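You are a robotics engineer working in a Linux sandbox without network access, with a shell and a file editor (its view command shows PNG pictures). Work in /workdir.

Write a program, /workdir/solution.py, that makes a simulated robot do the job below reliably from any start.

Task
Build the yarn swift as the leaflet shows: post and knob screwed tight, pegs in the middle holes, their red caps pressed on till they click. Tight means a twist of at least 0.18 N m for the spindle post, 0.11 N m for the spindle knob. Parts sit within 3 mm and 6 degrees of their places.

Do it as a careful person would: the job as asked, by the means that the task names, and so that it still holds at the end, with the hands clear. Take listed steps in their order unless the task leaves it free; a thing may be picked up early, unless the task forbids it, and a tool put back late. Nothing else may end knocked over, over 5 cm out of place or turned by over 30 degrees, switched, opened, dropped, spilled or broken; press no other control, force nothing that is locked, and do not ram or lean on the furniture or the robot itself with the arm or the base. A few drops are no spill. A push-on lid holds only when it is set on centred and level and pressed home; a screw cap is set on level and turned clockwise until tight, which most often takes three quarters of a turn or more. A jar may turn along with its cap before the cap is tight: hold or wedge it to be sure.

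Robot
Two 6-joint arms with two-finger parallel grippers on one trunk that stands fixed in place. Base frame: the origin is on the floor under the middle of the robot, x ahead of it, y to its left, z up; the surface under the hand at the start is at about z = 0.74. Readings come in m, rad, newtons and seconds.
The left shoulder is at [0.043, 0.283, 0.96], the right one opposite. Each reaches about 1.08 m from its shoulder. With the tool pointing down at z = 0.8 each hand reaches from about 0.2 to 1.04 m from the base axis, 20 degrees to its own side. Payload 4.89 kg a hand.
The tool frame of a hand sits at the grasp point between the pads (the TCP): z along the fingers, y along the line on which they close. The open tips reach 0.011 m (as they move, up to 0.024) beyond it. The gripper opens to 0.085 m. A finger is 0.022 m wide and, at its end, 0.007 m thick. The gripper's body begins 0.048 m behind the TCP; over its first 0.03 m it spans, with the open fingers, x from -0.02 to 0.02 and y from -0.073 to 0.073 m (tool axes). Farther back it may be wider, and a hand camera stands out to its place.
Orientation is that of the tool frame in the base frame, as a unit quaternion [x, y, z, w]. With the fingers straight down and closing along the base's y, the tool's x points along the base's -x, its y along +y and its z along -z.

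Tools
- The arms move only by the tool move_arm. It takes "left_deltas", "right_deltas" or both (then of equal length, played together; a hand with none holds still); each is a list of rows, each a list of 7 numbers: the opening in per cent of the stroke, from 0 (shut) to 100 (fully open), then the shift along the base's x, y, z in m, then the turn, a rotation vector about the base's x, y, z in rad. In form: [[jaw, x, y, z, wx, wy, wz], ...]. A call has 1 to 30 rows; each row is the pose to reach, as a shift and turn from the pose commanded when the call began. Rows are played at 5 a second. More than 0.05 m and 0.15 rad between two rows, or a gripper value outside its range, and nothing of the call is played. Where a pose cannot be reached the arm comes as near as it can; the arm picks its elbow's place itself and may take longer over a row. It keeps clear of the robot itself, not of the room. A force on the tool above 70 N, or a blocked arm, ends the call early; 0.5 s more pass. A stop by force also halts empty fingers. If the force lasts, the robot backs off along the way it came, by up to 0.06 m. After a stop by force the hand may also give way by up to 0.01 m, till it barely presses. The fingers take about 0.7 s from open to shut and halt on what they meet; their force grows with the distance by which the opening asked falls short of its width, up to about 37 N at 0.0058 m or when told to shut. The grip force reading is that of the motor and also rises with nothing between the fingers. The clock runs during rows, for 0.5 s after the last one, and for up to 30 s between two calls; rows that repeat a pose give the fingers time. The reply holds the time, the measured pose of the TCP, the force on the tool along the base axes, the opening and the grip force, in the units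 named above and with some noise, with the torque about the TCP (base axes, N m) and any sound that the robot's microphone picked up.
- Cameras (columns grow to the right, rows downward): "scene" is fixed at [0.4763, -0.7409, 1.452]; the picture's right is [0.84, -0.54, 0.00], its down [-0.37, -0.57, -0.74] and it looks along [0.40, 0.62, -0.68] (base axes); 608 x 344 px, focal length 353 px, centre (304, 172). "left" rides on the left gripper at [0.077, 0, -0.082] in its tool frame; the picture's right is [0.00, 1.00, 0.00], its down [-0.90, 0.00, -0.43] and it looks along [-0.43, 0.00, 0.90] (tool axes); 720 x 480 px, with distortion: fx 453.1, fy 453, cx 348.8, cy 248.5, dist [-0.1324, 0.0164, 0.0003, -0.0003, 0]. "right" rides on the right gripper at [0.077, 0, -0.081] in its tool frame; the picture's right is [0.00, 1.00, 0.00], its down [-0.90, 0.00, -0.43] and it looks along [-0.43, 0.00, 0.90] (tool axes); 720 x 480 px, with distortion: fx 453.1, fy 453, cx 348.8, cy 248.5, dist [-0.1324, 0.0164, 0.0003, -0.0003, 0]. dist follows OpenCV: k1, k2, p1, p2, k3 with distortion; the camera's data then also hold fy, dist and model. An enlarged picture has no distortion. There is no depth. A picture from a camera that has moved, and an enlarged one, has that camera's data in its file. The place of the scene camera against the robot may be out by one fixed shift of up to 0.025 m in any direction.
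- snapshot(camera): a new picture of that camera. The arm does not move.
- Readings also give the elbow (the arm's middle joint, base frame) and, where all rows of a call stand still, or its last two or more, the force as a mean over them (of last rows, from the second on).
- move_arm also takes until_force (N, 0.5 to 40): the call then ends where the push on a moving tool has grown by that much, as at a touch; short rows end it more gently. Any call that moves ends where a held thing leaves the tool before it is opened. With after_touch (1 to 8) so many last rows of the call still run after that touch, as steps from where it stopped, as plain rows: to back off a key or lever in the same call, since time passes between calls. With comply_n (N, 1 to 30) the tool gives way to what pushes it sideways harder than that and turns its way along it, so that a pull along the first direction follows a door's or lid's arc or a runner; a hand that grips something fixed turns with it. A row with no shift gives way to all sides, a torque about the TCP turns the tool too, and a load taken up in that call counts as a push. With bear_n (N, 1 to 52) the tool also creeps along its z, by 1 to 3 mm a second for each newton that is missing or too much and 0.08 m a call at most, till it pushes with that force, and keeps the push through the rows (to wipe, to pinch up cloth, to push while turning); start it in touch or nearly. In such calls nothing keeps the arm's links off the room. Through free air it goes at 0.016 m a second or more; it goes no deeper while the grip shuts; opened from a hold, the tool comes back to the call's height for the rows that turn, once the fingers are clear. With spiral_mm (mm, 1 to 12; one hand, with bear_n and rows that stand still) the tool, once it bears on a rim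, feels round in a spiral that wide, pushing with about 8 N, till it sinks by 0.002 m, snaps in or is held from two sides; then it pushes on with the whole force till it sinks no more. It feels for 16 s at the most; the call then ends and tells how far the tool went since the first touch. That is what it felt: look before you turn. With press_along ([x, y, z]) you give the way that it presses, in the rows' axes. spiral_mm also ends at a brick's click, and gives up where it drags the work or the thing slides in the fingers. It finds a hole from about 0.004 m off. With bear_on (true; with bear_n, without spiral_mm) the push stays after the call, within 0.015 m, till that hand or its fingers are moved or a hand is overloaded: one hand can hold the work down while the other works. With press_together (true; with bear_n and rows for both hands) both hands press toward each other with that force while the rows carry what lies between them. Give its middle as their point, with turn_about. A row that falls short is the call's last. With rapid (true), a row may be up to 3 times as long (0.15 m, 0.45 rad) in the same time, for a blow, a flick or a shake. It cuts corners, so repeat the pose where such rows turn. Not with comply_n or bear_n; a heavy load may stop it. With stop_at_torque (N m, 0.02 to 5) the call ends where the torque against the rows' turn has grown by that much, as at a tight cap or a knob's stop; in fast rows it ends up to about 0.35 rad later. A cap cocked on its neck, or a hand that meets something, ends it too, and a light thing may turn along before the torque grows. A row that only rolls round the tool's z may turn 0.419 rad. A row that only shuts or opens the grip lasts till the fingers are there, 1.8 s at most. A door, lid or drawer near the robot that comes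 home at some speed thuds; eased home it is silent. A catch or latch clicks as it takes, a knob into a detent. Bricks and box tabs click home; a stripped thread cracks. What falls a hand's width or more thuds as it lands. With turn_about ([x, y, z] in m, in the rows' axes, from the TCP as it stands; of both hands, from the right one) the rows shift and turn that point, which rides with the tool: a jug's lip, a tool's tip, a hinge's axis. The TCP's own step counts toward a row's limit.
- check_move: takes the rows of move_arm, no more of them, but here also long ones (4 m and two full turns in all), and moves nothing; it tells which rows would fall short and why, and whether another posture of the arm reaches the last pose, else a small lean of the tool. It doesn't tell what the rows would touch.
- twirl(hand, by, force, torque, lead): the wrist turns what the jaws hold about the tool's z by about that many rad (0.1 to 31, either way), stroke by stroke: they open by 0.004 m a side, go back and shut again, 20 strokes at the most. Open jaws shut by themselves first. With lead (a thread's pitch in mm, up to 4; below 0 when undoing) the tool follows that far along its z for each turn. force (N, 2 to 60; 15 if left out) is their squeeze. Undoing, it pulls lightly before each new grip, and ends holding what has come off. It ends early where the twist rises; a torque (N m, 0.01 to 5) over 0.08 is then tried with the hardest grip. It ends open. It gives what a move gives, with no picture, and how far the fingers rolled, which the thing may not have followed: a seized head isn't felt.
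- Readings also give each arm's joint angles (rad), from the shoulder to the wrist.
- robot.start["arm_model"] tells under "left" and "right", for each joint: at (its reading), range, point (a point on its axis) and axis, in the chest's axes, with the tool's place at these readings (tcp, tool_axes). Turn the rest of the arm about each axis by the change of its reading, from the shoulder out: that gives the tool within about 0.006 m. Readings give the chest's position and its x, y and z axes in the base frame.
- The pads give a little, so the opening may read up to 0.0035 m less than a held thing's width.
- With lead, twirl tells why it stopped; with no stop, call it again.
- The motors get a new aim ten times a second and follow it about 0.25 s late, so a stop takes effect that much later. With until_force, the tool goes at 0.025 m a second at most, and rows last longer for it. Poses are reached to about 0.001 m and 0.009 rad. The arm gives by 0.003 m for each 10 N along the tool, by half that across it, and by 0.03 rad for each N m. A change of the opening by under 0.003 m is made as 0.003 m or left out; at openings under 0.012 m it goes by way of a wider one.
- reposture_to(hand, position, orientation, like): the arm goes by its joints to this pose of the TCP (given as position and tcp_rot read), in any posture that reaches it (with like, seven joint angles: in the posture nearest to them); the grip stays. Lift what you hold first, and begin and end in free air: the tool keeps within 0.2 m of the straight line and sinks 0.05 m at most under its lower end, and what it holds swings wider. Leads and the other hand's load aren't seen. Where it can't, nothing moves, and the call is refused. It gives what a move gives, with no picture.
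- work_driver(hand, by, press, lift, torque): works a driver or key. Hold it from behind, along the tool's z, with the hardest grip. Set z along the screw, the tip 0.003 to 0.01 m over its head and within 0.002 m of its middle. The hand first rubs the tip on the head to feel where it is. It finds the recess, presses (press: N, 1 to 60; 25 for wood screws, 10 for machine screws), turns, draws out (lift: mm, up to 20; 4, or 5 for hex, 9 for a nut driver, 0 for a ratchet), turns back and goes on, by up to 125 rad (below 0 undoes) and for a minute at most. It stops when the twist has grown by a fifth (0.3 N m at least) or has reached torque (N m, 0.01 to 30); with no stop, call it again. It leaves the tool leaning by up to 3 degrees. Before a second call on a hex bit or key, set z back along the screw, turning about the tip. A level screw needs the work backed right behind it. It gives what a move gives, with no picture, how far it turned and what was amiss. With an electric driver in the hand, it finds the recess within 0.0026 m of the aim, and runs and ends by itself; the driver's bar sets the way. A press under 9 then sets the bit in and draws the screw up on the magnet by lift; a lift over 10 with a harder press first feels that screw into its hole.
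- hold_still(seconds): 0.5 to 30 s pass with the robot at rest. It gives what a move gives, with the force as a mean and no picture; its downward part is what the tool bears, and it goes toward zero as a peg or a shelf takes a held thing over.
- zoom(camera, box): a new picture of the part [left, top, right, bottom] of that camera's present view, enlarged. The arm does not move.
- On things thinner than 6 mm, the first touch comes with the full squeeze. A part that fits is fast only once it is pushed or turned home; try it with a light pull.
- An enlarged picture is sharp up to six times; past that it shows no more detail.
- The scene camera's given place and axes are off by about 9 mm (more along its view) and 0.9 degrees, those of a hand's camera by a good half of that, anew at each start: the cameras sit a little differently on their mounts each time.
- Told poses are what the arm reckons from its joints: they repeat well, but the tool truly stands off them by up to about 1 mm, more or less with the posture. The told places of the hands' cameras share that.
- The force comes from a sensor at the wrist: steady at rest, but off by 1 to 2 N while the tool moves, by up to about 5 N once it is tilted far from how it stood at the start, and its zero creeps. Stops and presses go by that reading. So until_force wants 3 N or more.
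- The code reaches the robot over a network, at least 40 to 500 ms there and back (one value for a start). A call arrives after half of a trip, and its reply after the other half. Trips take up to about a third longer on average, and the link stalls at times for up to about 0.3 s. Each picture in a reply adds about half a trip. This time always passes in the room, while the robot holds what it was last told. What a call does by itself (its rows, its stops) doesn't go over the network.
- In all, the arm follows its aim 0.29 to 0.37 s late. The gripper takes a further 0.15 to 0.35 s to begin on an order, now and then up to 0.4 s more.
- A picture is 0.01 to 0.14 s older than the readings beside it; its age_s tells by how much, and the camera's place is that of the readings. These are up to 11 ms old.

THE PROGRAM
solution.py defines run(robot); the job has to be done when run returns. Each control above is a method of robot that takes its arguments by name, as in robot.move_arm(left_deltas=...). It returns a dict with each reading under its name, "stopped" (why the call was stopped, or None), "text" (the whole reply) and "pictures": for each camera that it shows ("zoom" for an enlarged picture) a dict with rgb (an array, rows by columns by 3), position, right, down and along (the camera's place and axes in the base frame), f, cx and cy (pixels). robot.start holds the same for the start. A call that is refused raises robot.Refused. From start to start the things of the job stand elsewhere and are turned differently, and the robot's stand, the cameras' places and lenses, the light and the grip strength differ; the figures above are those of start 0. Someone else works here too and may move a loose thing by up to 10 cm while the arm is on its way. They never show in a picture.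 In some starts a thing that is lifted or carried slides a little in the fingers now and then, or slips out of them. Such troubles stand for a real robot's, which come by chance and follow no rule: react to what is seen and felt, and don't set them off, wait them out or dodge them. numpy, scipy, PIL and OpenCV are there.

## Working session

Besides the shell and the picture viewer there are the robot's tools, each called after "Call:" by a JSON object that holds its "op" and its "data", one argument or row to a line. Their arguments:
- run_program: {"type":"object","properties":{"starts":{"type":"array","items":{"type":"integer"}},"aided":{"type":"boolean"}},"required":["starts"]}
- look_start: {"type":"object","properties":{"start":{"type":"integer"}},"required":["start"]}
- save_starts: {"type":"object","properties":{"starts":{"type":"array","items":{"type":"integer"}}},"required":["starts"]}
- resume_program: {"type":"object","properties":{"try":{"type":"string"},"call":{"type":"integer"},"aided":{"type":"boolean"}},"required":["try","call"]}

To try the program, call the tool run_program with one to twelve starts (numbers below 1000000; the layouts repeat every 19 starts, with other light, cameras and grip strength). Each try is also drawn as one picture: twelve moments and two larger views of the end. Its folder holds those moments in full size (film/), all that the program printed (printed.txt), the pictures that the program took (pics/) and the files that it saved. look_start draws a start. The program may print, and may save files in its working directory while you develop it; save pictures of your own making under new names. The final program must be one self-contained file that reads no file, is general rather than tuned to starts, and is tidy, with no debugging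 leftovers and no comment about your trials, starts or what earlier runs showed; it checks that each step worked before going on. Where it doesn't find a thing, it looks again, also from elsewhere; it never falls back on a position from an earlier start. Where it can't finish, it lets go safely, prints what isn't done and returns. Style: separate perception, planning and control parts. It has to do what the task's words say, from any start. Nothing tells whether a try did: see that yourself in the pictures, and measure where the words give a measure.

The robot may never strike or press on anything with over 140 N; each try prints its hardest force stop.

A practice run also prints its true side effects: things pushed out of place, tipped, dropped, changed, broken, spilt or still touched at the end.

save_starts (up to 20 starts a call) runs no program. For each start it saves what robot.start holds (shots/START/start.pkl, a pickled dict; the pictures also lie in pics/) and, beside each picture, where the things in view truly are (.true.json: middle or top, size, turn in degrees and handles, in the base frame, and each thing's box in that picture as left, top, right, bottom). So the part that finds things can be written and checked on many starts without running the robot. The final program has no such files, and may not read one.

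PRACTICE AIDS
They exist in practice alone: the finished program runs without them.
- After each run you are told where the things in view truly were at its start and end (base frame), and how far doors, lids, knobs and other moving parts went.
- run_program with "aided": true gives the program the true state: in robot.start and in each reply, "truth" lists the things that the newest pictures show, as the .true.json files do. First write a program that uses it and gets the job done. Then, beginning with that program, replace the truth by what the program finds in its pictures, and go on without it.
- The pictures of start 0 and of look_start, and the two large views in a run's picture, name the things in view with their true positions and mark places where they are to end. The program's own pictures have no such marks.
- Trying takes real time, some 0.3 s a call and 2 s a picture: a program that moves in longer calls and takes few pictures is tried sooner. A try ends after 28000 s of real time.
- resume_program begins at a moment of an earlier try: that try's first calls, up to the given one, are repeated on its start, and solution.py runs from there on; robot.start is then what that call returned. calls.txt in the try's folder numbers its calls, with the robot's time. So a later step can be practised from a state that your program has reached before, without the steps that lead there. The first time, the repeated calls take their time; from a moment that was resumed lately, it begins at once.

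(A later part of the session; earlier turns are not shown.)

```bash
cd /workdir && sed -n 330,640p src/b_perception.py
```

```text
    sides = [(a, b) for a, b in zip(corners, np.roll(corners, 1, 0)) if abs(a[1] - b[1]) > max(abs(a[0] - b[0]), 0.15)]
    if not sides:
        return None
    a, b = min(sides, key=lambda side: side[0][0] + side[1][0])
    half = np.linalg.norm(b - a) / 2 + 0.015
    yaw = wrap(np.arctan2(b[1] - a[1], b[0] - a[0]) - np.pi / 2, np.pi)
    return box((0, -half, -0.15), (0.2, half, 0.32)).placed(pose((a + b) / 2, turn(UP, yaw) @ turn((0, 1, 0), 0.4)))


def find_washers(views):
    """Rough poses of the two washers on their holder."""
    top = TopView(views)
    frames = []
    for _ in range(2):
        score, x, y, _ = top.best_place([BRASS], 0.028, None)
        if score > 0.2:
            frames.append(upright(x, y, TABLE_Z + HOLDER_SEAT))
            top.erase([cylinder(0.03, 0, 0.01).placed(frames[-1])], 0)
    return frames


def notch_evidence(views, kind, frame, obstacles):
    """How strongly edges run across the top of a bar where an open notch would have them."""
    _, width, height, notch = BARS[kind]
    marks = Shape([], [(np.array([x, -width / 3, height]), np.array([x, width / 3, height]))
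                       for x in (-notch / 2, notch / 2)])
    strengths = [0.0]
    for view in views:
        points, pixels, normals = visible_edges(view, [(marks, np.eye(4))], frame, obstacles)
        if len(points) >= 4:
            across = pixels[:, None] + normals[:, None] * np.arange(-2, 2.1, 0.5)[:, None]
            strengths.append(view.edge_strength(across, normals).max(1).mean())
    return max(strengths)


def find_bars(top, views, kinds, material, obstacles):
    """Find those of a pair of bars that are named in kinds: a dict of their poses."""
    if not kinds:
        return {}
    frames = []
    for _ in kinds:
        score, x, y, yaw = top.best_place(material, *BARS[kinds[0]][:2])
        if score > 0.35:
            frames.append(fit_shape(views, alone(kinds[0]), upright(x, y, yaw=yaw), ON_TABLE, obstacles, reach=8 * MM).frame)
            top.erase(Part(kinds[0], frames[-1]).solids(), 7 * MM)
    frames.sort(key=lambda frame: -notch_evidence(views, kinds[0], frame, obstacles))
    if len(frames) < len(kinds):
        return {}
    return {kind: fit_shape(views, alone(kind), frame, ON_TABLE, obstacles).frame for kind, frame in zip(kinds, frames)}


def find_rack(views, obstacles):
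    """The pose of the peg rack, or None."""
    top = TopView(views, obstacles)
    score, x, y, yaw = top.best_place([GREY], *RACK_SIZE[:2])
    if score < 0.15:
        return None
    members = alone("rack") + [(SHAPES["peg"], seat) for seat in rack_seats(np.eye(4))]
    return fit_shape(views, members, upright(x, y, yaw=yaw), (0.02, 0.01, 0, 0, 0, 0.1), obstacles, search=0.025, reach=5 * MM).frame


PALE = [LIGHT_WOOD, WHITE, GREY, OTHER]
SMALL_PARTS = {"cap": ([RED], 0.024, None), "washer": ([BRASS], 0.028, None), "knob": ([DARK_WOOD], 0.031, None),
               "spacer": ([WHITE], 0.036, None), "peg": (PALE, 0.085, 0.016), "post": (PALE, 0.036, None)}


def resting_poses(kind, x, y, yaw):
    """The ways in which a small part can rest at a place; yaw is the direction of a long one."""
    if kind == "peg":
        return [lying(kind, x, y, yaw + turned + off) for turned in (0, np.pi) for off in (-0.08, 0, 0.08)]
    poses = [upright(x, y)]
    if kind == "knob":
        poses.append(pose((x, y, TABLE_Z + 0.024), turn((1, 0, 0), np.pi)))
    if kind in ("post", "knob"):
        poses += [lying(kind, x, y, angle) for angle in np.arange(0, 2 * np.pi, np.pi / 18)]
    return poses


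def find_small(top, views, kind, obstacles):
    """The pose of one more small part of this kind on the table, or None."""
    materials, length, width = SMALL_PARTS[kind]
    for _ in range(3):
        score, x, y, yaw = top.best_place(materials, length, width)
        if score < 0.2:
            break
        guesses = resting_poses(kind, x, y, yaw)
        fit = fit_likeliest(views, alone(kind), guesses[:1], LEVEL, 0.012, ON_TABLE, obstacles)
        if len(guesses) > 1 and fit.support < 0.7:
            fit = fit_likeliest(views, alone(kind), guesses, LEVEL, 0.012, ON_TABLE, obstacles)
        note(" small", kind, score, fit.frame[:3, 3], fit.frame[2, 2], fit.support)
        if fit.support > (0.5 if kind == "peg" else 0.4):
            top.erase(Part(kind, fit.frame).solids(), 7 * MM)
            return fit.frame
        top.erase([cylinder(0.015, 0, 0.01).placed(upright(x, y))], 6 * MM)
    return None


# --------------------------------------------------------------------------------------
# Keeping the scene up to date
# --------------------------------------------------------------------------------------

def find_fixtures(scene, views, washers):
    """Enter the table, the leaflet, the washers on their holder and the pegs in their rack."""
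    scene.table_edge, scene.leaflet = find_table_edge(views), find_leaflet(views)
    for part, frame in zip(scene.all_of("washer"), washers):
        part.settle(frame)
    scene.one("holder").settle(upright(*(washers[0] + washers[1])[:2, 3] / 2), "fixed")
    rack = scene.one("rack")
    rack.settle(find_rack(views, scene.solids()), "fixed")
    for part, frame in zip(scene.all_of("peg"), [] if rack.frame is None else rack_seats(rack.frame)):
        part.settle(frame)


def shows(scene, views, kind, frame, without):
    """Fit a part near a pose; give the pose found, or None where the pictures speak against it."""
    fit = fit_shape(views, alone(kind), frame, ON_TABLE, scene.solids(without))
    note("  check", kind, (fit.frame - frame)[:3, 3] * 1000, fit.support, fit.count)
    if fit.count < 20:
        return frame
    return fit.frame if fit.support > 0.4 else None


def find_lost(scene, views):
    """Look for lost parts where they were last, then all over the table."""
    for part in scene.in_state("lost"):
        if part.origin is not None and not scene.occupied(part.origin):
            fit = fit_shape(views, alone(part.kind), part.origin, ON_TABLE, scene.solids())
            part.settle(fit.frame if fit.support > 0.6 else None)
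    if not scene.in_state("lost"):
        return
    known = scene.solids()
    top = TopView(views, known)
    top.erase([scene.leaflet] if scene.leaflet else [], 0.015)
    for kinds, materials in ((list(BARS)[:2], [DARK_WOOD]), (list(BARS)[2:], [LIGHT_WOOD, WHITE])):
        lost = [kind for kind in kinds if scene.one(kind).state == "lost"]
        for kind, frame in find_bars(top, views, lost, materials, known).items():
            scene.one(kind).settle(frame)
    for kind in SMALL_PARTS:
        for part in scene.all_of(kind):
            if part.state == "lost":
                part.settle(find_small(top, views, kind, known))


def members_of(seats):
    return [(SHAPES[seat.kind], seat.place) for seat in seats]


def fit_cross(views, seats, frame, spread, obstacles):
    """Fit the swift's foot or its arms near a pose; where that fits poorly, try all other turns too."""
    fit = fit_shape(views, members_of(seats), frame, spread, obstacles, reach=4 * MM)
    if fit.support > 0.7 or fit.count < 100:
        return fit
    period = np.pi if len(seats) == 1 else np.pi / 2
    guesses = [frame @ upright(0, 0, 0, yaw) for yaw in np.arange(-period / 2, period / 2, 0.04)]
    scores = [search_shift(views, members_of(seats[:2]), guess, obstacles, LEVEL, 4 * MM, 5)[1] for guess in guesses]
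    turned = fit_shape(views, members_of(seats), guesses[np.argmax(scores)], spread, obstacles, reach=6 * MM)
    return turned if turned.support > fit.support + 0.03 else fit


def refit_swift(scene, views, load=()):
    """Follow turns and small shifts of the swift's foot and arms; tell whether the pictures agree with it."""
    agrees = True
    for turns in (False, True):
        seats = scene.built(turns)
        if not seats:
            scene.move_swift(scene.base, scene.base)
            continue
        frame = scene.rotor if turns else scene.base
        others = scene.solids([seat.part for seat in seats]) + list(load)
        fit = fit_cross(views, seats, frame, (MM, MM, 0, 0, 0, 0.1) if turns else ON_TABLE, others)
        note("swift", turns, (fit.frame - frame)[:3, 3] * 1000, wrap(yaw_of(fit.frame) - yaw_of(frame)), fit.support, fit.count)
        if fit.support < 0.4 or fit.count < 100:
            agrees &= fit.count < 100
        elif turns:
            scene.move_swift(scene.base, fit.frame)
        else:
            scene.move_swift(fit.frame, shifted(scene.rotor, (fit.frame - frame)[:3, 3]))
    return agrees


def find_swift(scene, views):
    """Find the swift again after it was shoved."""
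    seats = scene.built(False)
    if len(seats) == 1:
        scene.vacate(seats[0])
        return
    others = scene.solids(scene.in_state("built"))
    _, x, y, yaw = TopView(views, others).best_place([DARK_WOOD], BASE_LENGTH, BASE_WIDTH)
    guesses = [scene.base, upright(x, y, yaw=yaw_of(scene.base) + wrap(yaw - yaw_of(scene.base), np.pi / 2))]
    base = fit_likeliest(views, members_of(seats[:2]), guesses, LEVEL, 0.015, ON_TABLE, others).frame
    scene.move_swift(base, base @ inverse(scene.base) @ scene.rotor)
    refit_swift(scene, views)


def update_scene(scene, views):
    """Bring the scene up to date from wide pictures of the whole table."""
    if scene.built(False) and not refit_swift(scene, views):
        find_swift(scene, views)
    on_axis = [seat for seat in scene.seats if seat.part is not None and seat.kind not in ("peg", "cap")]
    on_arms = [seat for seat in scene.seats if seat.part is not None and seat.kind in ("peg", "cap")]
    for seat in on_arms or on_axis[-1:]:
        if shows(scene, views, seat.kind, seat.part.frame, [seat.part]) is None:
            scene.vacate(seat)
    for part in scene.in_state("loose"):
        frame = shows(scene, views, part.kind, part.frame, [part])
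        if frame is None or flat_distance(frame, part.frame) > 2 * MM:
            part.settle(frame)
    find_lost(scene, views)


def locate_part(scene, views, part):
    """The pose of a part from close by, or None where it is not there."""
    others = scene.solids([part])
    fit = fit_shape(views, alone(part.kind), part.frame, ON_TABLE, others, search=6 * MM, reach=2 * MM)
    note("inspect", part.kind, (fit.frame - part.frame)[:3, 3] * 1000, fit.support, fit.count)
    return fit.frame if fit.support > 0.45 else None


def locate_load(views, part, tool, pads):
    """The pose of a held part, which may have slid down or swung between the pads; None where it is not seen.

    One picture tells little of a small part's distance, so that is left alone while the part sits firm.
    """
    axes, long = tool[:3, :3], part.kind in BARS or part.kind in ("peg", "post")
    spread = (2 * MM, MM, 0, 0, 0.005 * long, 0.01)
    firm = fit_shape(views, alone(part.kind), part.frame, spread, axes=axes, reach=2 * MM)
    note("in hand", part.kind, change_between(part.frame, firm.frame) @ np.kron(np.eye(2), axes) * 1000, firm.support, firm.count)
    aside = abs(to_local(tool, firm.frame[:3, 3])[0] - to_local(tool, part.frame[:3, 3])[0])
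    if firm.support > (0.9 if long else 0.7) and aside < 1.3 * MM:
        return firm.frame
    swings = np.arange(-0.6, 0.61, 0.05) if part.kind in BARS else np.arange(-0.2, 0.21, 0.1) * (part.kind != "cap")
    guesses = [pose(pads, turn(axes[:, 1], swing)) @ shifted(part.frame, -pads - 5 * MM * UP) for swing in swings]
    directions = np.array([UP, axes[:, 0] * (0.3 if long else 0.05)])
    spread = ((2 if long else 0.4) * MM, MM, 5 * MM, 0, 0.1 * (part.kind != "cap"), 0.01)
    slid = fit_likeliest(views, alone(part.kind), guesses, directions, 0.01, spread, axes=axes)
    note("   slid?", change_between(part.frame, slid.frame) @ np.kron(np.eye(2), axes) * 1000, slid.support, slid.count)
    best = slid if slid.support > firm.support + (0.08 if long else -0.03) else firm
    note("   SLID" if best is slid else "   firm")
    return best.frame if best.support > 0.5 else None


def mouth_of(scene, seat):
    """The point at which a part first meets the swift."""
    return scene.place_of(seat)[:3, 3] + UP * (0 if seat.kind == "peg" else seat.entry - 5 * MM)


def locate_seat(scene, view, seat, load):
    """The pose that a part has to take, from a close picture of what it goes onto; None where that is not there."""
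    place, spread = scene.place_of(seat), (2 * MM, 2 * MM, 0, 0, 0, 0)
    if seat.kind in ("upper base", "post"):
        target = scene.one("lower base")
    elif seat.kind == "peg":
        arms = [scene.one("lower arm"), scene.one("upper arm")]
        target = min(arms, key=lambda arm: abs(to_local(arm.frame, place[:3, 3])[1]))
        spread = (2 * MM, 2 * MM, MM, 0, 0, 0.01)
    elif seat.kind == "cap":
        target = min(scene.all_of("peg"), key=lambda peg: flat_distance(peg.frame, place))
        spread = (3 * MM, 3 * MM, MM, 0.02, 0.02, 0)
    else:
        target = scene.one("post")
    members = [(STUD if seat.kind == "post" else SHAPES[target.kind], inverse(place) @ target.frame)]
    fit = fit_shape([view], members, place, spread, scene.solids([target]) + load, search=3 * MM, reach=1.5 * MM)
    note("seat", seat.kind, (fit.frame - place)[:3, 3] * 1000, fit.support, fit.count)
    return pose(fit.frame[:3, 3], place[:3, :3]) if fit.support > 0.4 else None


# --------------------------------------------------------------------------------------
# Calibrating a hand's camera
# --------------------------------------------------------------------------------------

def calibrate(views, washers, mount):
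    """Find how a camera truly sits on its hand, from several views of the two washers.

    Gives the mount, the washers' poses and the share of their edges that agree with both.
    """
    values = np.concatenate([mount, *[frame[:3, 3] for frame in washers]])
    expected = np.concatenate([np.zeros(6), values[6:]])
    spread = np.array([6 * MM] * 3 + [0.01] * 3 + [0.02, 0.02, 0.001] * 2)
    support = 0.0
    for search, tolerance in ((28 * MM, 0.5 * MM), (8 * MM, 0.3 * MM), (3 * MM, 0.2 * MM), (MM, 0.1 * MM)):
        matches, count = [], 1
        pair = [(SHAPES["washer"], pose(position)) for position in values[6:].reshape(2, 3)]
        for view, i in itertools.product(views, (0, 1)):
            view.mount_on(values)
            frame = search_shift([view], pair, np.eye(4), (), LEVEL, search)[0] @ pair[i][1]
            fit = fit_shape([view], alone("washer"), frame, (0.02, 0.02, 0.01, 0, 0, 0), search=search / 5)
            points, pixels, normals = visible_edges(view, alone("washer"), fit.frame, ())
            count += len(points)
            if fit.support > 0.4 and len(points) > 30:
                scale = view.pixels_per_metre(to_world(fit.frame, points))
                offsets, found = match_edges(view, pixels, normals, np.maximum(0.7 * MM * scale, 2.0))
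                edges = pixels + normals * offsets[:, None]
                matches.append((view, i, points[found], edges[found], normals[found], scale[found]))

        def errors(values):
            rows = []
            for view, i, points, edges, normals, scale in matches:
                view.mount_on(values)
                pixels = view.project(points + values[6 + 3 * i:9 + 3 * i])
                rows.append(((edges - pixels) * normals).sum(1) / scale / tolerance)
            return np.concatenate(rows + [(values - expected) / spread])

        values = least_squares(errors, values, loss="soft_l1", x_scale=spread).x
        support = float((np.abs(errors(values)[:-12]) * tolerance < 0.5 * MM).sum() / count)
    return values[:6], [pose(values[6:9]), pose(values[9:12])], support
```

```bash
cd /workdir; ls runs | tail -12; grep -h -E "tighten|stroke True" runs/030_start1/log.txt | head -60
```

```text
027_start0
028_start0
029_start1
029_start2
030_start1
030_start2
030_start3
030_start4
031_start3
032_start3
033_start3
034_start3
185  stroke True 5.903 [ 0.9  0.1 -5.3] [ 0.3  0.  -0.5] [ 0.09 -0.13 -0.04]
192  tighten -0.962 0.04 [-2.6  1.7 11.6] 810.1
193  tighten -0.924 0.03 [-1.9  1.8 10. ] 810.0
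194  tighten -0.892 0.04 [-2.2  0.9  9.9] 810.0
195  tighten -0.843 0.04 [-3.2  1.3  9.5] 810.0
196  tighten -0.809 0.02 [-2.4  1.9  9.3] 809.9
197  tighten -0.762 0.04 [-3.7  1.2 10.4] 809.9
198  tighten -0.73 0.04 [-2.6  1.   9. ] 809.9
199  tighten -0.688 0.08 [-3.1  2.1 11.2] 809.8
200  tighten -0.652 0.12 [-1.9  1.6 10.1] 809.8
201  tighten -0.61 0.18 [-2.1  1.8  9.7] 809.8
202  tighten -0.572 0.24 [-2.3  1.5  9.3] 809.6
203  tighten -0.538 0.26 [-2.8  1.6  9.7] 809.5
204  tighten -0.492 0.33 [-2.   1.3  9.6] 809.2
384  stroke True 5.971 [ 0.6  0.  -5.9] [ 0.5 -0.3  1. ] [ 0.07 -0.08 -0.06]
391  tighten -0.971 0.09 [-2.   0.7 10.6] 868.0
392  tighten -0.928 0.08 [-1.2  1.8  9.1] 867.7
393  tighten -0.894 0.1 [-1.5  1.5  8.5] 867.4
394  tighten -0.849 0.13 [-1.3  0.6  8.7] 867.3
395  tighten -0.81 0.15 [-1.1  1.1  8.5] 867.3
396  tighten -0.772 0.16 [-2.1  0.9  9.1] 867.3
397  tighten -0.732 0.16 [-2.3  0.8  8.9] 867.3
```

```bash
cd /workdir && cat exp/k2.py; cat dev/lg.sh dev/at.py dev/st.py dev/dbg.py dev/ed.py dev/plan.py
```

```text
import numpy as np, cv2
def hole(p):
    g=p['rgb'][150:230,390:470].astype(float); w=np.clip(150-g[...,1],0,None)
    y,x=np.mgrid[:80,:80]; return np.array([(w*x).sum(),(w*y).sum()])/(w.sum()+1e-9)
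SH=100*0.007/0.085
def run(robot):
    z=0
    for DZ in (0.003,0.004,0.005,0.002,0.0015,0.001):
        r=robot.move_arm(right_deltas=[[SH,0,0,.007-z,0,0,0]]*3)
        r=robot.move_arm(right_deltas=[[SH,0,0,DZ-.007,0,0,0]]*3); z=DZ
        p0=hole(robot.snapshot(camera='right')['pictures']['right'])
        r=robot.move_arm(right_deltas=[[100*0.024/0.085,0,0,0,0,0,0]]); print(DZ,r['right_position'][2],r.get('heard'))
        s=np.array([hole(robot.snapshot(camera='right')['pictures']['right'])-p0 for i in range(5)])
        print(np.round(s[:,0],1),np.round(s[:,1],1))
        r=robot.move_arm(right_deltas=[[100*0.024/0.085,0,0,.003-z,0,0,0]]*2); z=.003
        r=robot.move_arm(right_deltas=[[SH,0,0,0,0,0,0]])
#!/bin/bash
# lg.sh RUN FROM TO : log lines between two calls
awk -v a=$2 -v b=$3 '$1>=a && $1<=b' /workdir/runs/$1/log.txt | grep -v "${4:-check\|  firm\|slid?}" | cut -c1-150
# at.py RUN FROM TO [scale]: pictures taken between two calls -> /tmp/a.png
import sys,glob; sys.path[:0]=['/workdir']
from tools import *
def pics(run,a,b):
    calls=[l.split() for l in open(f'/workdir/runs/{run}/calls.txt') if l[0].isdigit()]
    shots=[int(c[0]) for c in calls if c[3] in('zoom','snapshot')]
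    f=[x for x in sorted(glob.glob(f'/workdir/runs/{run}/pics/*.png'),key=lambda x:int(x.split('/')[-1].split('_')[0])) if not x.split('/')[-1].startswith('000')]
    shots=shots[len(shots)-len(f):]
    return [(c,x) for c,x in zip(shots,f) if a<=c<=b]
if __name__=='__main__':
    out=[]
    for spec in sys.argv[1].split(','):
        run,a,b=spec.split(':'); out+=pics(run,int(a),int(b))
    print([c for c,x in out]); sc=float(sys.argv[2]) if len(sys.argv)>2 else .5
    montage([x for c,x in out],min(len(out),int(2/sc)),'/tmp/a.png',sc)
# offline: load a saved state with a stub robot
exec(open('/workdir/dev/dbg.py').read())
exec(open('/workdir/exp/note.py').read())
def note(*a): print(*a)
class Stub:
    Refused=Exception
    def __init__(s):
        s.start=pickle.load(open('/workdir/shots/0/start.pkl','rb'))
def state(run,call):
    return load_state(Stub(),base64.b64encode(open(f'/workdir/runs/{run}/state_{call}.z','rb').read()))
import sys,glob,pickle,os; sys.path[:0]=['/workdir','/workdir/dev']
from tools import load_pic,montage
for _f in sorted(glob.glob('/workdir/src/[a-e]_*.py')): exec(compile(open(_f).read(),_f,'exec'))
np.set_printoptions(suppress=True,precision=2,linewidth=200)
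def overlay(v,members,frame,obs=(),col=(0,0,255),im=None):
    im=v.rgb.copy() if im is None else im
    _,px,n=visible_edges(v,members,frame,obs)
    for p in px: cv2.circle(im,(int(round(p[0]*16)),int(round(p[1]*16))),20,col,-1,cv2.LINE_AA,4)
    return im
def edit(p,pairs):
    p='/workdir/'+p; s=open(p).read()
    for a,b in pairs:
        if isinstance(a,tuple):
            assert s.count(a[0])==1,(p,a[0],s.count(a[0]))
            i=s.index(a[0]); j=s.index(a[1],i+1) if a[1] else len(s); s=s[:i]+b+s[j:]
        else:
            assert s.count(a)==1,(p,a,s.count(a)); s=s.replace(a,b)
    open(p,'w').write(s)
# planning-only dry run over the detected layouts (optionally shaken): python3 dev/plan.py [seed] [layouts...]
import sys,glob,pickle,time; sys.path[:0]=['/workdir','/workdir/dev']
for _f in sorted(glob.glob('/workdir/src/[a-c]_*.py')): exec(compile(open(_f).read(),_f,'exec'))
from draw import draw
from tools import montage
L=pickle.load(open('/workdir/dev/layouts.pkl','rb'))
def scene_of(i,seed=0):
    l=L[i]; s=Scene(); s.table_edge=l['edge']; s.leaflet=Solid(*l['leaf'])
    for k,f in l['parts']:
        next(p for p in s.all_of(k) if p.state=='lost').settle(f.copy(),'fixed' if k in('rack','holder') else 'loose')
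    rng=np.random.default_rng(seed*100+i)
    if seed:
        for p in s.parts:
            if p.kind in('rack','holder','peg','washer'): continue
            for _ in range(30):
                f=shifted(pose(p.frame[:3,3],turn(UP,rng.normal()*0.25)@p.frame[:3,:3]),heading(rng.uniform(0,6.3))*rng.uniform(0,0.07))
                sp=placed_spheres(p.kind,f)
                if clearance(sp,s.solids([p]))>0.012 and sp[:,0].min()>s.table_edge+0.01 and min(np.hypot(f[0,3]-.06,abs(f[1,3])-.42),9)<1.03: p.frame=f; break
    return s
def work(a):
    i,seed=a; s=scene_of(i,seed); P=Planner(s,[Arm('left'),Arm('right')]); t=time.time(); out=[]; worst=0
    s.base=s.rotor=P.choose_site(); ok=True
    for n in range(45):
        if not s.open_seats(): break
        t1=time.time()
        try: m=P.next_move()
        except Trouble as e: out.append('!!'+str(e)); ok=False; break
        worst=max(worst,time.time()-t1)
        if m.seat: 
            s.fill(m.seat,m.part)
            if m.cost>3: out.append(f'({m.part.kind} {m.cost:.1f})')
        else:
            m.part.frame=m.goal; lean=np.linalg.norm(change_between(np.eye(4),m.grasp.tip)[3:])
            if m.part.kind!='post' or m.cost>4: out.append(('DRAG ' if m.drag else '')+m.part.kind+(f' lean{lean:.1f}' if lean>.01 else '')+f' {m.cost:.1f}')
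    else: out.append('!!LOOP'); ok=False
    print(i,s.base[:2,3].round(2),round(np.degrees(yaw_of(s.base))),f'{time.time()-t:.0f}s/{worst:.0f}',', '.join(out),flush=True)
    return ok,draw(s.parts,s.leaflet,s.table_edge,f'{i} {seed}')
if __name__=='__main__':
    from multiprocessing import Pool
    seed=int(sys.argv[1]) if len(sys.argv)>1 else 0; ids=[int(x) for x in sys.argv[2:]] or range(19)
    with Pool(2) as Q: r=Q.map(work,[(i,seed) for i in ids],1)
    bad=[im for ok,im in r if not ok]
    if bad: montage(bad,min(3,len(bad)),'/tmp/a.png')
```

```bash
cd /workdir && for s in 1 2 3 4; do echo == $s; awk '/PICK peg/{f=1} f' runs/030_start$s/log.txt | grep -E "in hand|slid\?|SLID|lowered|TROUBLE|HEARD|seat " | grep -v PICK | cut -c1-130 | head -48; done
```

```text
== 1
411 in hand peg [-0.11 -0.45  0.   -0.    1.66 -0.04] 0.793 92
411    slid? [-0.02 -0.44 -0.02 -0.01  2.93 -0.09] 0.804 92
414 in hand peg [0.36 0.08 0.   0.   0.94 0.  ] 0.849 93
414    slid? [  0.71   0.05  -1.44  -0.   -13.76  -0.06] 0.922 90
416 seat peg [-0.38  0.5  -0.15] 1.0 62
419  lowered [ 0.08 -0.3   0.55] [-0.3 -0.3 -0.7] [ 0.04 -0.03  0.01]
430 in hand peg [ 0.17 -0.55  0.   -0.    1.88 -0.01] 0.826 92
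430    slid? [ 0.42 -0.54 -0.57 -0.   -1.91 -0.24] 0.826 92
432 in hand peg [-0.05 -0.04  0.   -0.    0.21  0.01] 0.859 92
432    slid? [  0.67   0.02  -1.67  -0.   -12.07  -0.48] 0.9 90
434 seat peg [0.12 0.27 0.5 ] 1.0 61
437  lowered [-0.08 -0.14  0.6 ] [ 0.   0.1 -0.8] [-0.01  0.01  0.02]
447 in hand peg [ 0.42 -0.65 -0.   -0.    1.4  -0.11] 0.817 93
447    slid? [ 0.79 -0.63 -0.88 -0.01 -5.28 -0.48] 0.822 90
449 in hand peg [-0.06  0.   -0.   -0.    0.06 -0.11] 0.817 93
449    slid? [ 0.18 -0.   -0.67 -0.   -5.88 -0.31] 0.815 92
451 seat peg [-0.17  0.21  1.33] 1.0 60
454  lowered [-0.02 -0.07  0.67] [ 0.3  0.5 -0.8] [-0.07  0.06  0.01]
464 in hand peg [-0.19 -0.39  0.   -0.    4.32  0.24] 0.828 93
464    slid? [ 0.16 -0.36 -0.46 -0.    4.1   0.1 ] 0.839 93
467 in hand peg [ 0.71 -0.08 -0.    0.    1.83  0.27] 0.874 95
467    slid? [ 0.82 -0.06  0.11 -0.    5.3   0.31] 0.863 95
469 seat peg [-0.01  0.19  0.89] 1.0 60
472  lowered [0.11 0.02 0.41] [ 0.1  0.3 -0.2] [-0.05  0.02  0.01]
483 in hand cap [ 0.47 -0.73  0.    0.    0.    0.  ] 0.95 40
486 in hand cap [-0.16  0.31  0.    0.   -0.   -0.  ] 0.949 39
488 seat cap [-0.79  0.45 -0.58] 0.833 180
491  lowered [ 0.09  0.52 -6.61] [-0.2  0.1  1.3] [-0.01 -0.02  0.01]
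516   HEARD snap
523 TROUBLE the cap is not where it was
552 in hand cap [-0.03 -0.4   0.   -0.   -0.    0.15] 0.959 49
554 in hand cap [-0.59 -0.26  0.   -0.   -0.   -0.12] 0.837 49
556 seat cap [-0.05  0.26  0.35] 0.952 124
559  lowered [ 0.03 -0.08 -7.48] [ 0.1 -0.1  1. ] [-0.02 -0.06 -0.01]
568 TROUBLE the cap is not seen in its seat
570   HEARD thud
572   HEARD thud, thud
609 TROUBLE a peg is missing
649 TROUBLE a peg is missing
689 TROUBLE a peg is missing
729 TROUBLE a peg is missing
769 TROUBLE a peg is missing
809 TROUBLE a peg is missing
== 2
430 in hand peg [-0.18 -0.06  0.   -0.    1.37 -0.07] 0.788 99
430    slid? [ 0.19 -0.04 -0.93 -0.   -9.49 -0.87] 0.727 99
433 in hand peg [-0.1  -0.51 -0.   -0.    2.24  0.12] 0.832 101
433    slid? [-0.33 -0.51  0.61 -0.01  9.93  0.97] 0.853 102
435 seat peg [0.12 0.05 0.63] 1.0 61
438  lowered [ 0.02 -0.32  0.87] [ 0.1  0.6 -0.1] [-0.1   0.03  0.02]
449 in hand peg [-0.21 -0.32 -0.    0.    0.43 -0.  ] 0.873 102
449    slid? [-0.31 -0.31  0.23 -0.    3.06 -0.01] 0.861 101
451 in hand peg [-0.24 -0.11 -0.   -0.    0.66  0.02] 0.822 101
451    slid? [-0.5  -0.1   0.64 -0.    7.82  0.11] 0.812 101
453 seat peg [ 0.23  0.1  -0.04] 1.0 59
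456  lowered [ 0.17 -0.3   0.54] [0.1 0.6 0. ] [-0.12  0.02  0.  ]
466 in hand peg [-0.29 -0.28 -0.    0.    1.26  0.4 ] 0.76 100
466    slid? [-0.31 -0.28  0.06 -0.    2.73  0.4 ] 0.78 100
468 in hand peg [ 0.26 -0.07 -0.    0.    0.5   0.26] 0.77 100
468    slid? [  0.82  -0.07  -1.68  -0.01 -21.36  -0.68] 0.816 98
470 seat peg [-0.04  0.13  0.57] 1.0 60
473  lowered [ 0.97 -0.22  1.14] [-0.1  0.9 -0.6] [-0.13 -0.03  0.02]
483 in hand peg [ 0.08 -0.48  0.   -0.    2.06 -0.01] 0.786 103
483    slid? [  0.75  -0.43  -1.47  -0.01 -12.9   -1.09] 0.737 99
486 in hand peg [ 0.04 -0.29 -0.    0.   -3.43  0.09] 0.638 105
486    slid? [-0.63 -0.24  1.01  0.    3.16 -0.14] 0.66 106
488 seat peg [-0.08 -0.1   0.57] 1.0 63
491  lowered [ 0.43 -0.41  1.03] [0.  0.4 0.1] [-0.08 -0.02  0.02]
501 in hand cap [ 0.14 -0.3   0.   -0.   -0.   -0.  ] 0.891 46
504 in hand cap [-0.06 -0.25 -0.   -0.    0.   -0.  ] 0.979 47
506 seat cap [ 0.17 -0.03 -0.  ] 0.829 187
509  lowered [-0.15  0.32 -7.7 ] [-0.1  0.9  1.3] [-0.12 -0.01  0.01]
515   HEARD snap
526 in hand cap [ 0.17 -0.52 -0.    0.   -0.    0.11] 0.96 50
528 in hand cap [-0.28 -0.24  0.    0.    0.    0.06] 0.846 52
530 seat cap [ 0.23 -0.07 -0.8 ] 0.921 151
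533  lowered [-0.3  -0.17 -6.89] [0.2 0.3 1.6] [-0.08  0.05 -0.02]
540   HEARD snap
551 in hand cap [ 0.58 -0.41 -0.   -0.   -0.   -0.  ] 0.933 45
553 in hand cap [ 0.28  0.29  0.    0.   -0.    0.  ] 0.889 45
555 seat cap [ 0.43  0.13 -0.51] 0.783 180
558  lowered [ 0.36 -0.45 -7.69] [-0.2  0.2  1.2] [-0.08  0.    0.02]
563   HEARD snap
567 TROUBLE there is no free way for the right arm
595 in hand cap [-0.12 -0.62  0.    0.   -0.    0.21] 0.9 50
595 TROUBLE there is no free way for the right arm
596 TROUBLE there is no free way for the right arm
597 TROUBLE there is no free way for the right arm
598 TROUBLE there is no free way for the right arm
599 TROUBLE the right arm is in an unknown posture
599 TROUBLE the right arm is in an unknown posture
== 3
421 in hand peg [ 0.46  0.69  0.   -0.   -0.41 -0.15] 0.76 100
421    slid? [  -0.88    0.59    5.74   -0.11 -151.92   -1.99] 0.713 108
424 in hand peg [-0.07 -0.37  0.    0.   -3.21  0.13] 0.737 99
424    slid? [ -0.15  -0.37  -0.46   0.01 -13.78   0.88] 0.724 98
426 seat peg [ 0.07  0.27 -0.07] 1.0 63
429  lowered [0.76 0.29 0.98] [-0.2 -0.4  0.1] [ 0.06 -0.01  0.01]
440 in hand peg [-0.55  0.46  0.   -0.   -1.92 -0.19] 0.574 94
440    slid? [  1.2    0.32  -4.25  -0.   -47.85   0.93] 0.702 94
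440    SLID
442 in hand peg [ 0.23  0.3  -0.    0.   -0.01  2.  ] 0.734 94
442    slid? [ 0.16  0.3   0.18  0.01 -0.82  1.64] 0.745 94
444 seat peg [0.08 0.19 0.12] 1.0 60
447  lowered [0.19 0.16 0.87] [-0.3 -0.2  0.7] [ 0.05 -0.05  0.01]
449   HEARD thud
450 TROUBLE the peg is not seen in its seat
511 in hand peg [ 0.53  0.83 -0.    0.   -3.6   0.23] 0.806 103
511    slid? [  1.53   0.86  -2.93  -0.   -42.23   0.14] 0.808 99
513 in hand peg [-0.53 -0.1   0.    0.    0.6   0.14] 0.869 99
513    slid? [  0.02  -0.06  -1.32  -0.   -13.25  -0.01] 0.848 99
515 seat peg [0.16 0.18 0.39] 1.0 58
518  lowered [0.16 0.29 1.01] [-0.6  0.   0. ] [ 0.01 -0.08  0.02]
528 in hand peg [-0.12  0.55 -0.    0.   -1.59 -0.03] 0.694 98
528    slid? [  1.39   0.5   -4.21   0.01 -48.18   1.36] 0.745 94
531 in hand peg [ 0.26  0.13 -0.    0.   -2.82  0.11] 0.65 100
531    slid? [ 1.42  0.13  2.59  0.12 52.55 -4.01] 0.692 107
533 seat peg [0.02 0.29 0.46] 1.0 63
536  lowered [-0.17  0.11  0.64] [-0.7 -0.1  0.4] [ 0.03 -0.08  0.01]
547 in hand peg [ 0.69  0.57 -0.    0.   -0.84 -2.43] 0.459 135
547    slid? [   0.16    0.64    0.54    1.22 -224.14   11.76] 0.576 139
547    SLID
547 TROUBLE there is no free way for the right arm
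553  lowered [0.96 0.29 9.74] [2.6 0.6 1.8] [-0.1   0.26 -0.05]
555   HEARD thud
597 TROUBLE a peg is missing
637 TROUBLE a peg is missing
677 TROUBLE a peg is missing
717 TROUBLE a peg is missing
757 TROUBLE a peg is missing
797 TROUBLE a peg is missing
== 4
454 in hand peg [-0.05 -0.43  0.   -0.   -0.04 -0.19] 0.747 95
454    slid? [-0.06 -0.41 -0.49 -0.   -7.29 -0.63] 0.747 95
457 in hand peg [ 0.15  0.1  -0.   -0.   -2.03 -0.22] 0.719 96
457    slid? [-0.58  0.01  1.69 -0.   12.61  0.56] 0.716 95
459 seat peg [0.05 0.11 0.28] 1.0 66
462  lowered [-0.34  0.11  0.43] [-1.1 -1.7 -0.9] [ 0.27 -0.17  0.02]
473 in hand peg [ 0.12 -0.61  0.   -0.    0.45 -0.05] 0.811 95
473    slid? [ 0.02 -0.62  0.23 -0.01  2.48 -0.08] 0.787 94
476 in hand peg [ 0.41  0.08  0.   -0.   -2.9  -0.04] 0.792 96
476    slid? [-0.57  0.04  0.47 -0.   -9.87 -0.06] 0.851 94
478 seat peg [ 0.26 -0.08  0.45] 1.0 61
481  lowered [0.84 0.47 0.55] [-0.8 -0.8 -0.4] [ 0.14 -0.15  0.03]
492 in hand peg [ 0.09 -0.73 -0.   -0.   -2.16 -0.16] 0.812 96
492    slid? [ 0.09 -0.71 -0.36 -0.   -9.29 -0.33] 0.811 95
494 in hand peg [-0.11 -0.11 -0.   -0.   -0.23 -0.21] 0.823 96
494    slid? [  0.34  -0.06  -1.12  -0.   -11.81  -0.46] 0.823 96
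496 seat peg [ 0.4  -0.2  -0.38] 1.0 60
499  lowered [-0.5  -0.22  0.78] [ 0.  -1.3 -0.5] [ 0.21 -0.04  0.01]
510   HEARD thud, thud, thud, thud
511   HEARD thud, thud
513 TROUBLE something fell
562 in hand peg [-0.03 -0.54 -0.   -0.   -1.79  0.01] 0.781 96
562    slid? [  0.61  -0.47  -1.98  -0.   -26.73  -0.48] 0.758 95
564 in hand peg [-0.09  0.24  0.   -0.   -1.08 -0.03] 0.842 95
564    slid? [-0.01  0.25 -0.4  -0.   -6.62 -0.12] 0.853 95
566 seat peg [ 0.25  0.17 -0.48] 1.0 60
569  lowered [ 0.35 -0.45  0.38] [-0.4 -2.1 -0.6] [ 0.33 -0.07  0.01]
572 TROUBLE a peg is missing
614 TROUBLE a peg is missing
654 TROUBLE a peg is missing
694 TROUBLE a peg is missing
734 TROUBLE a peg is missing
774 TROUBLE a peg is missing
```

```bash
cd /workdir && python3 dev/at.py 030_start1:411:416,030_start3:421:421 1.0 && python3 -c "
from PIL import Image; print(Image.open('/tmp/a.png').size)"
```

```text
[411, 414, 415, 416, 421]
(1440, 1446)
```

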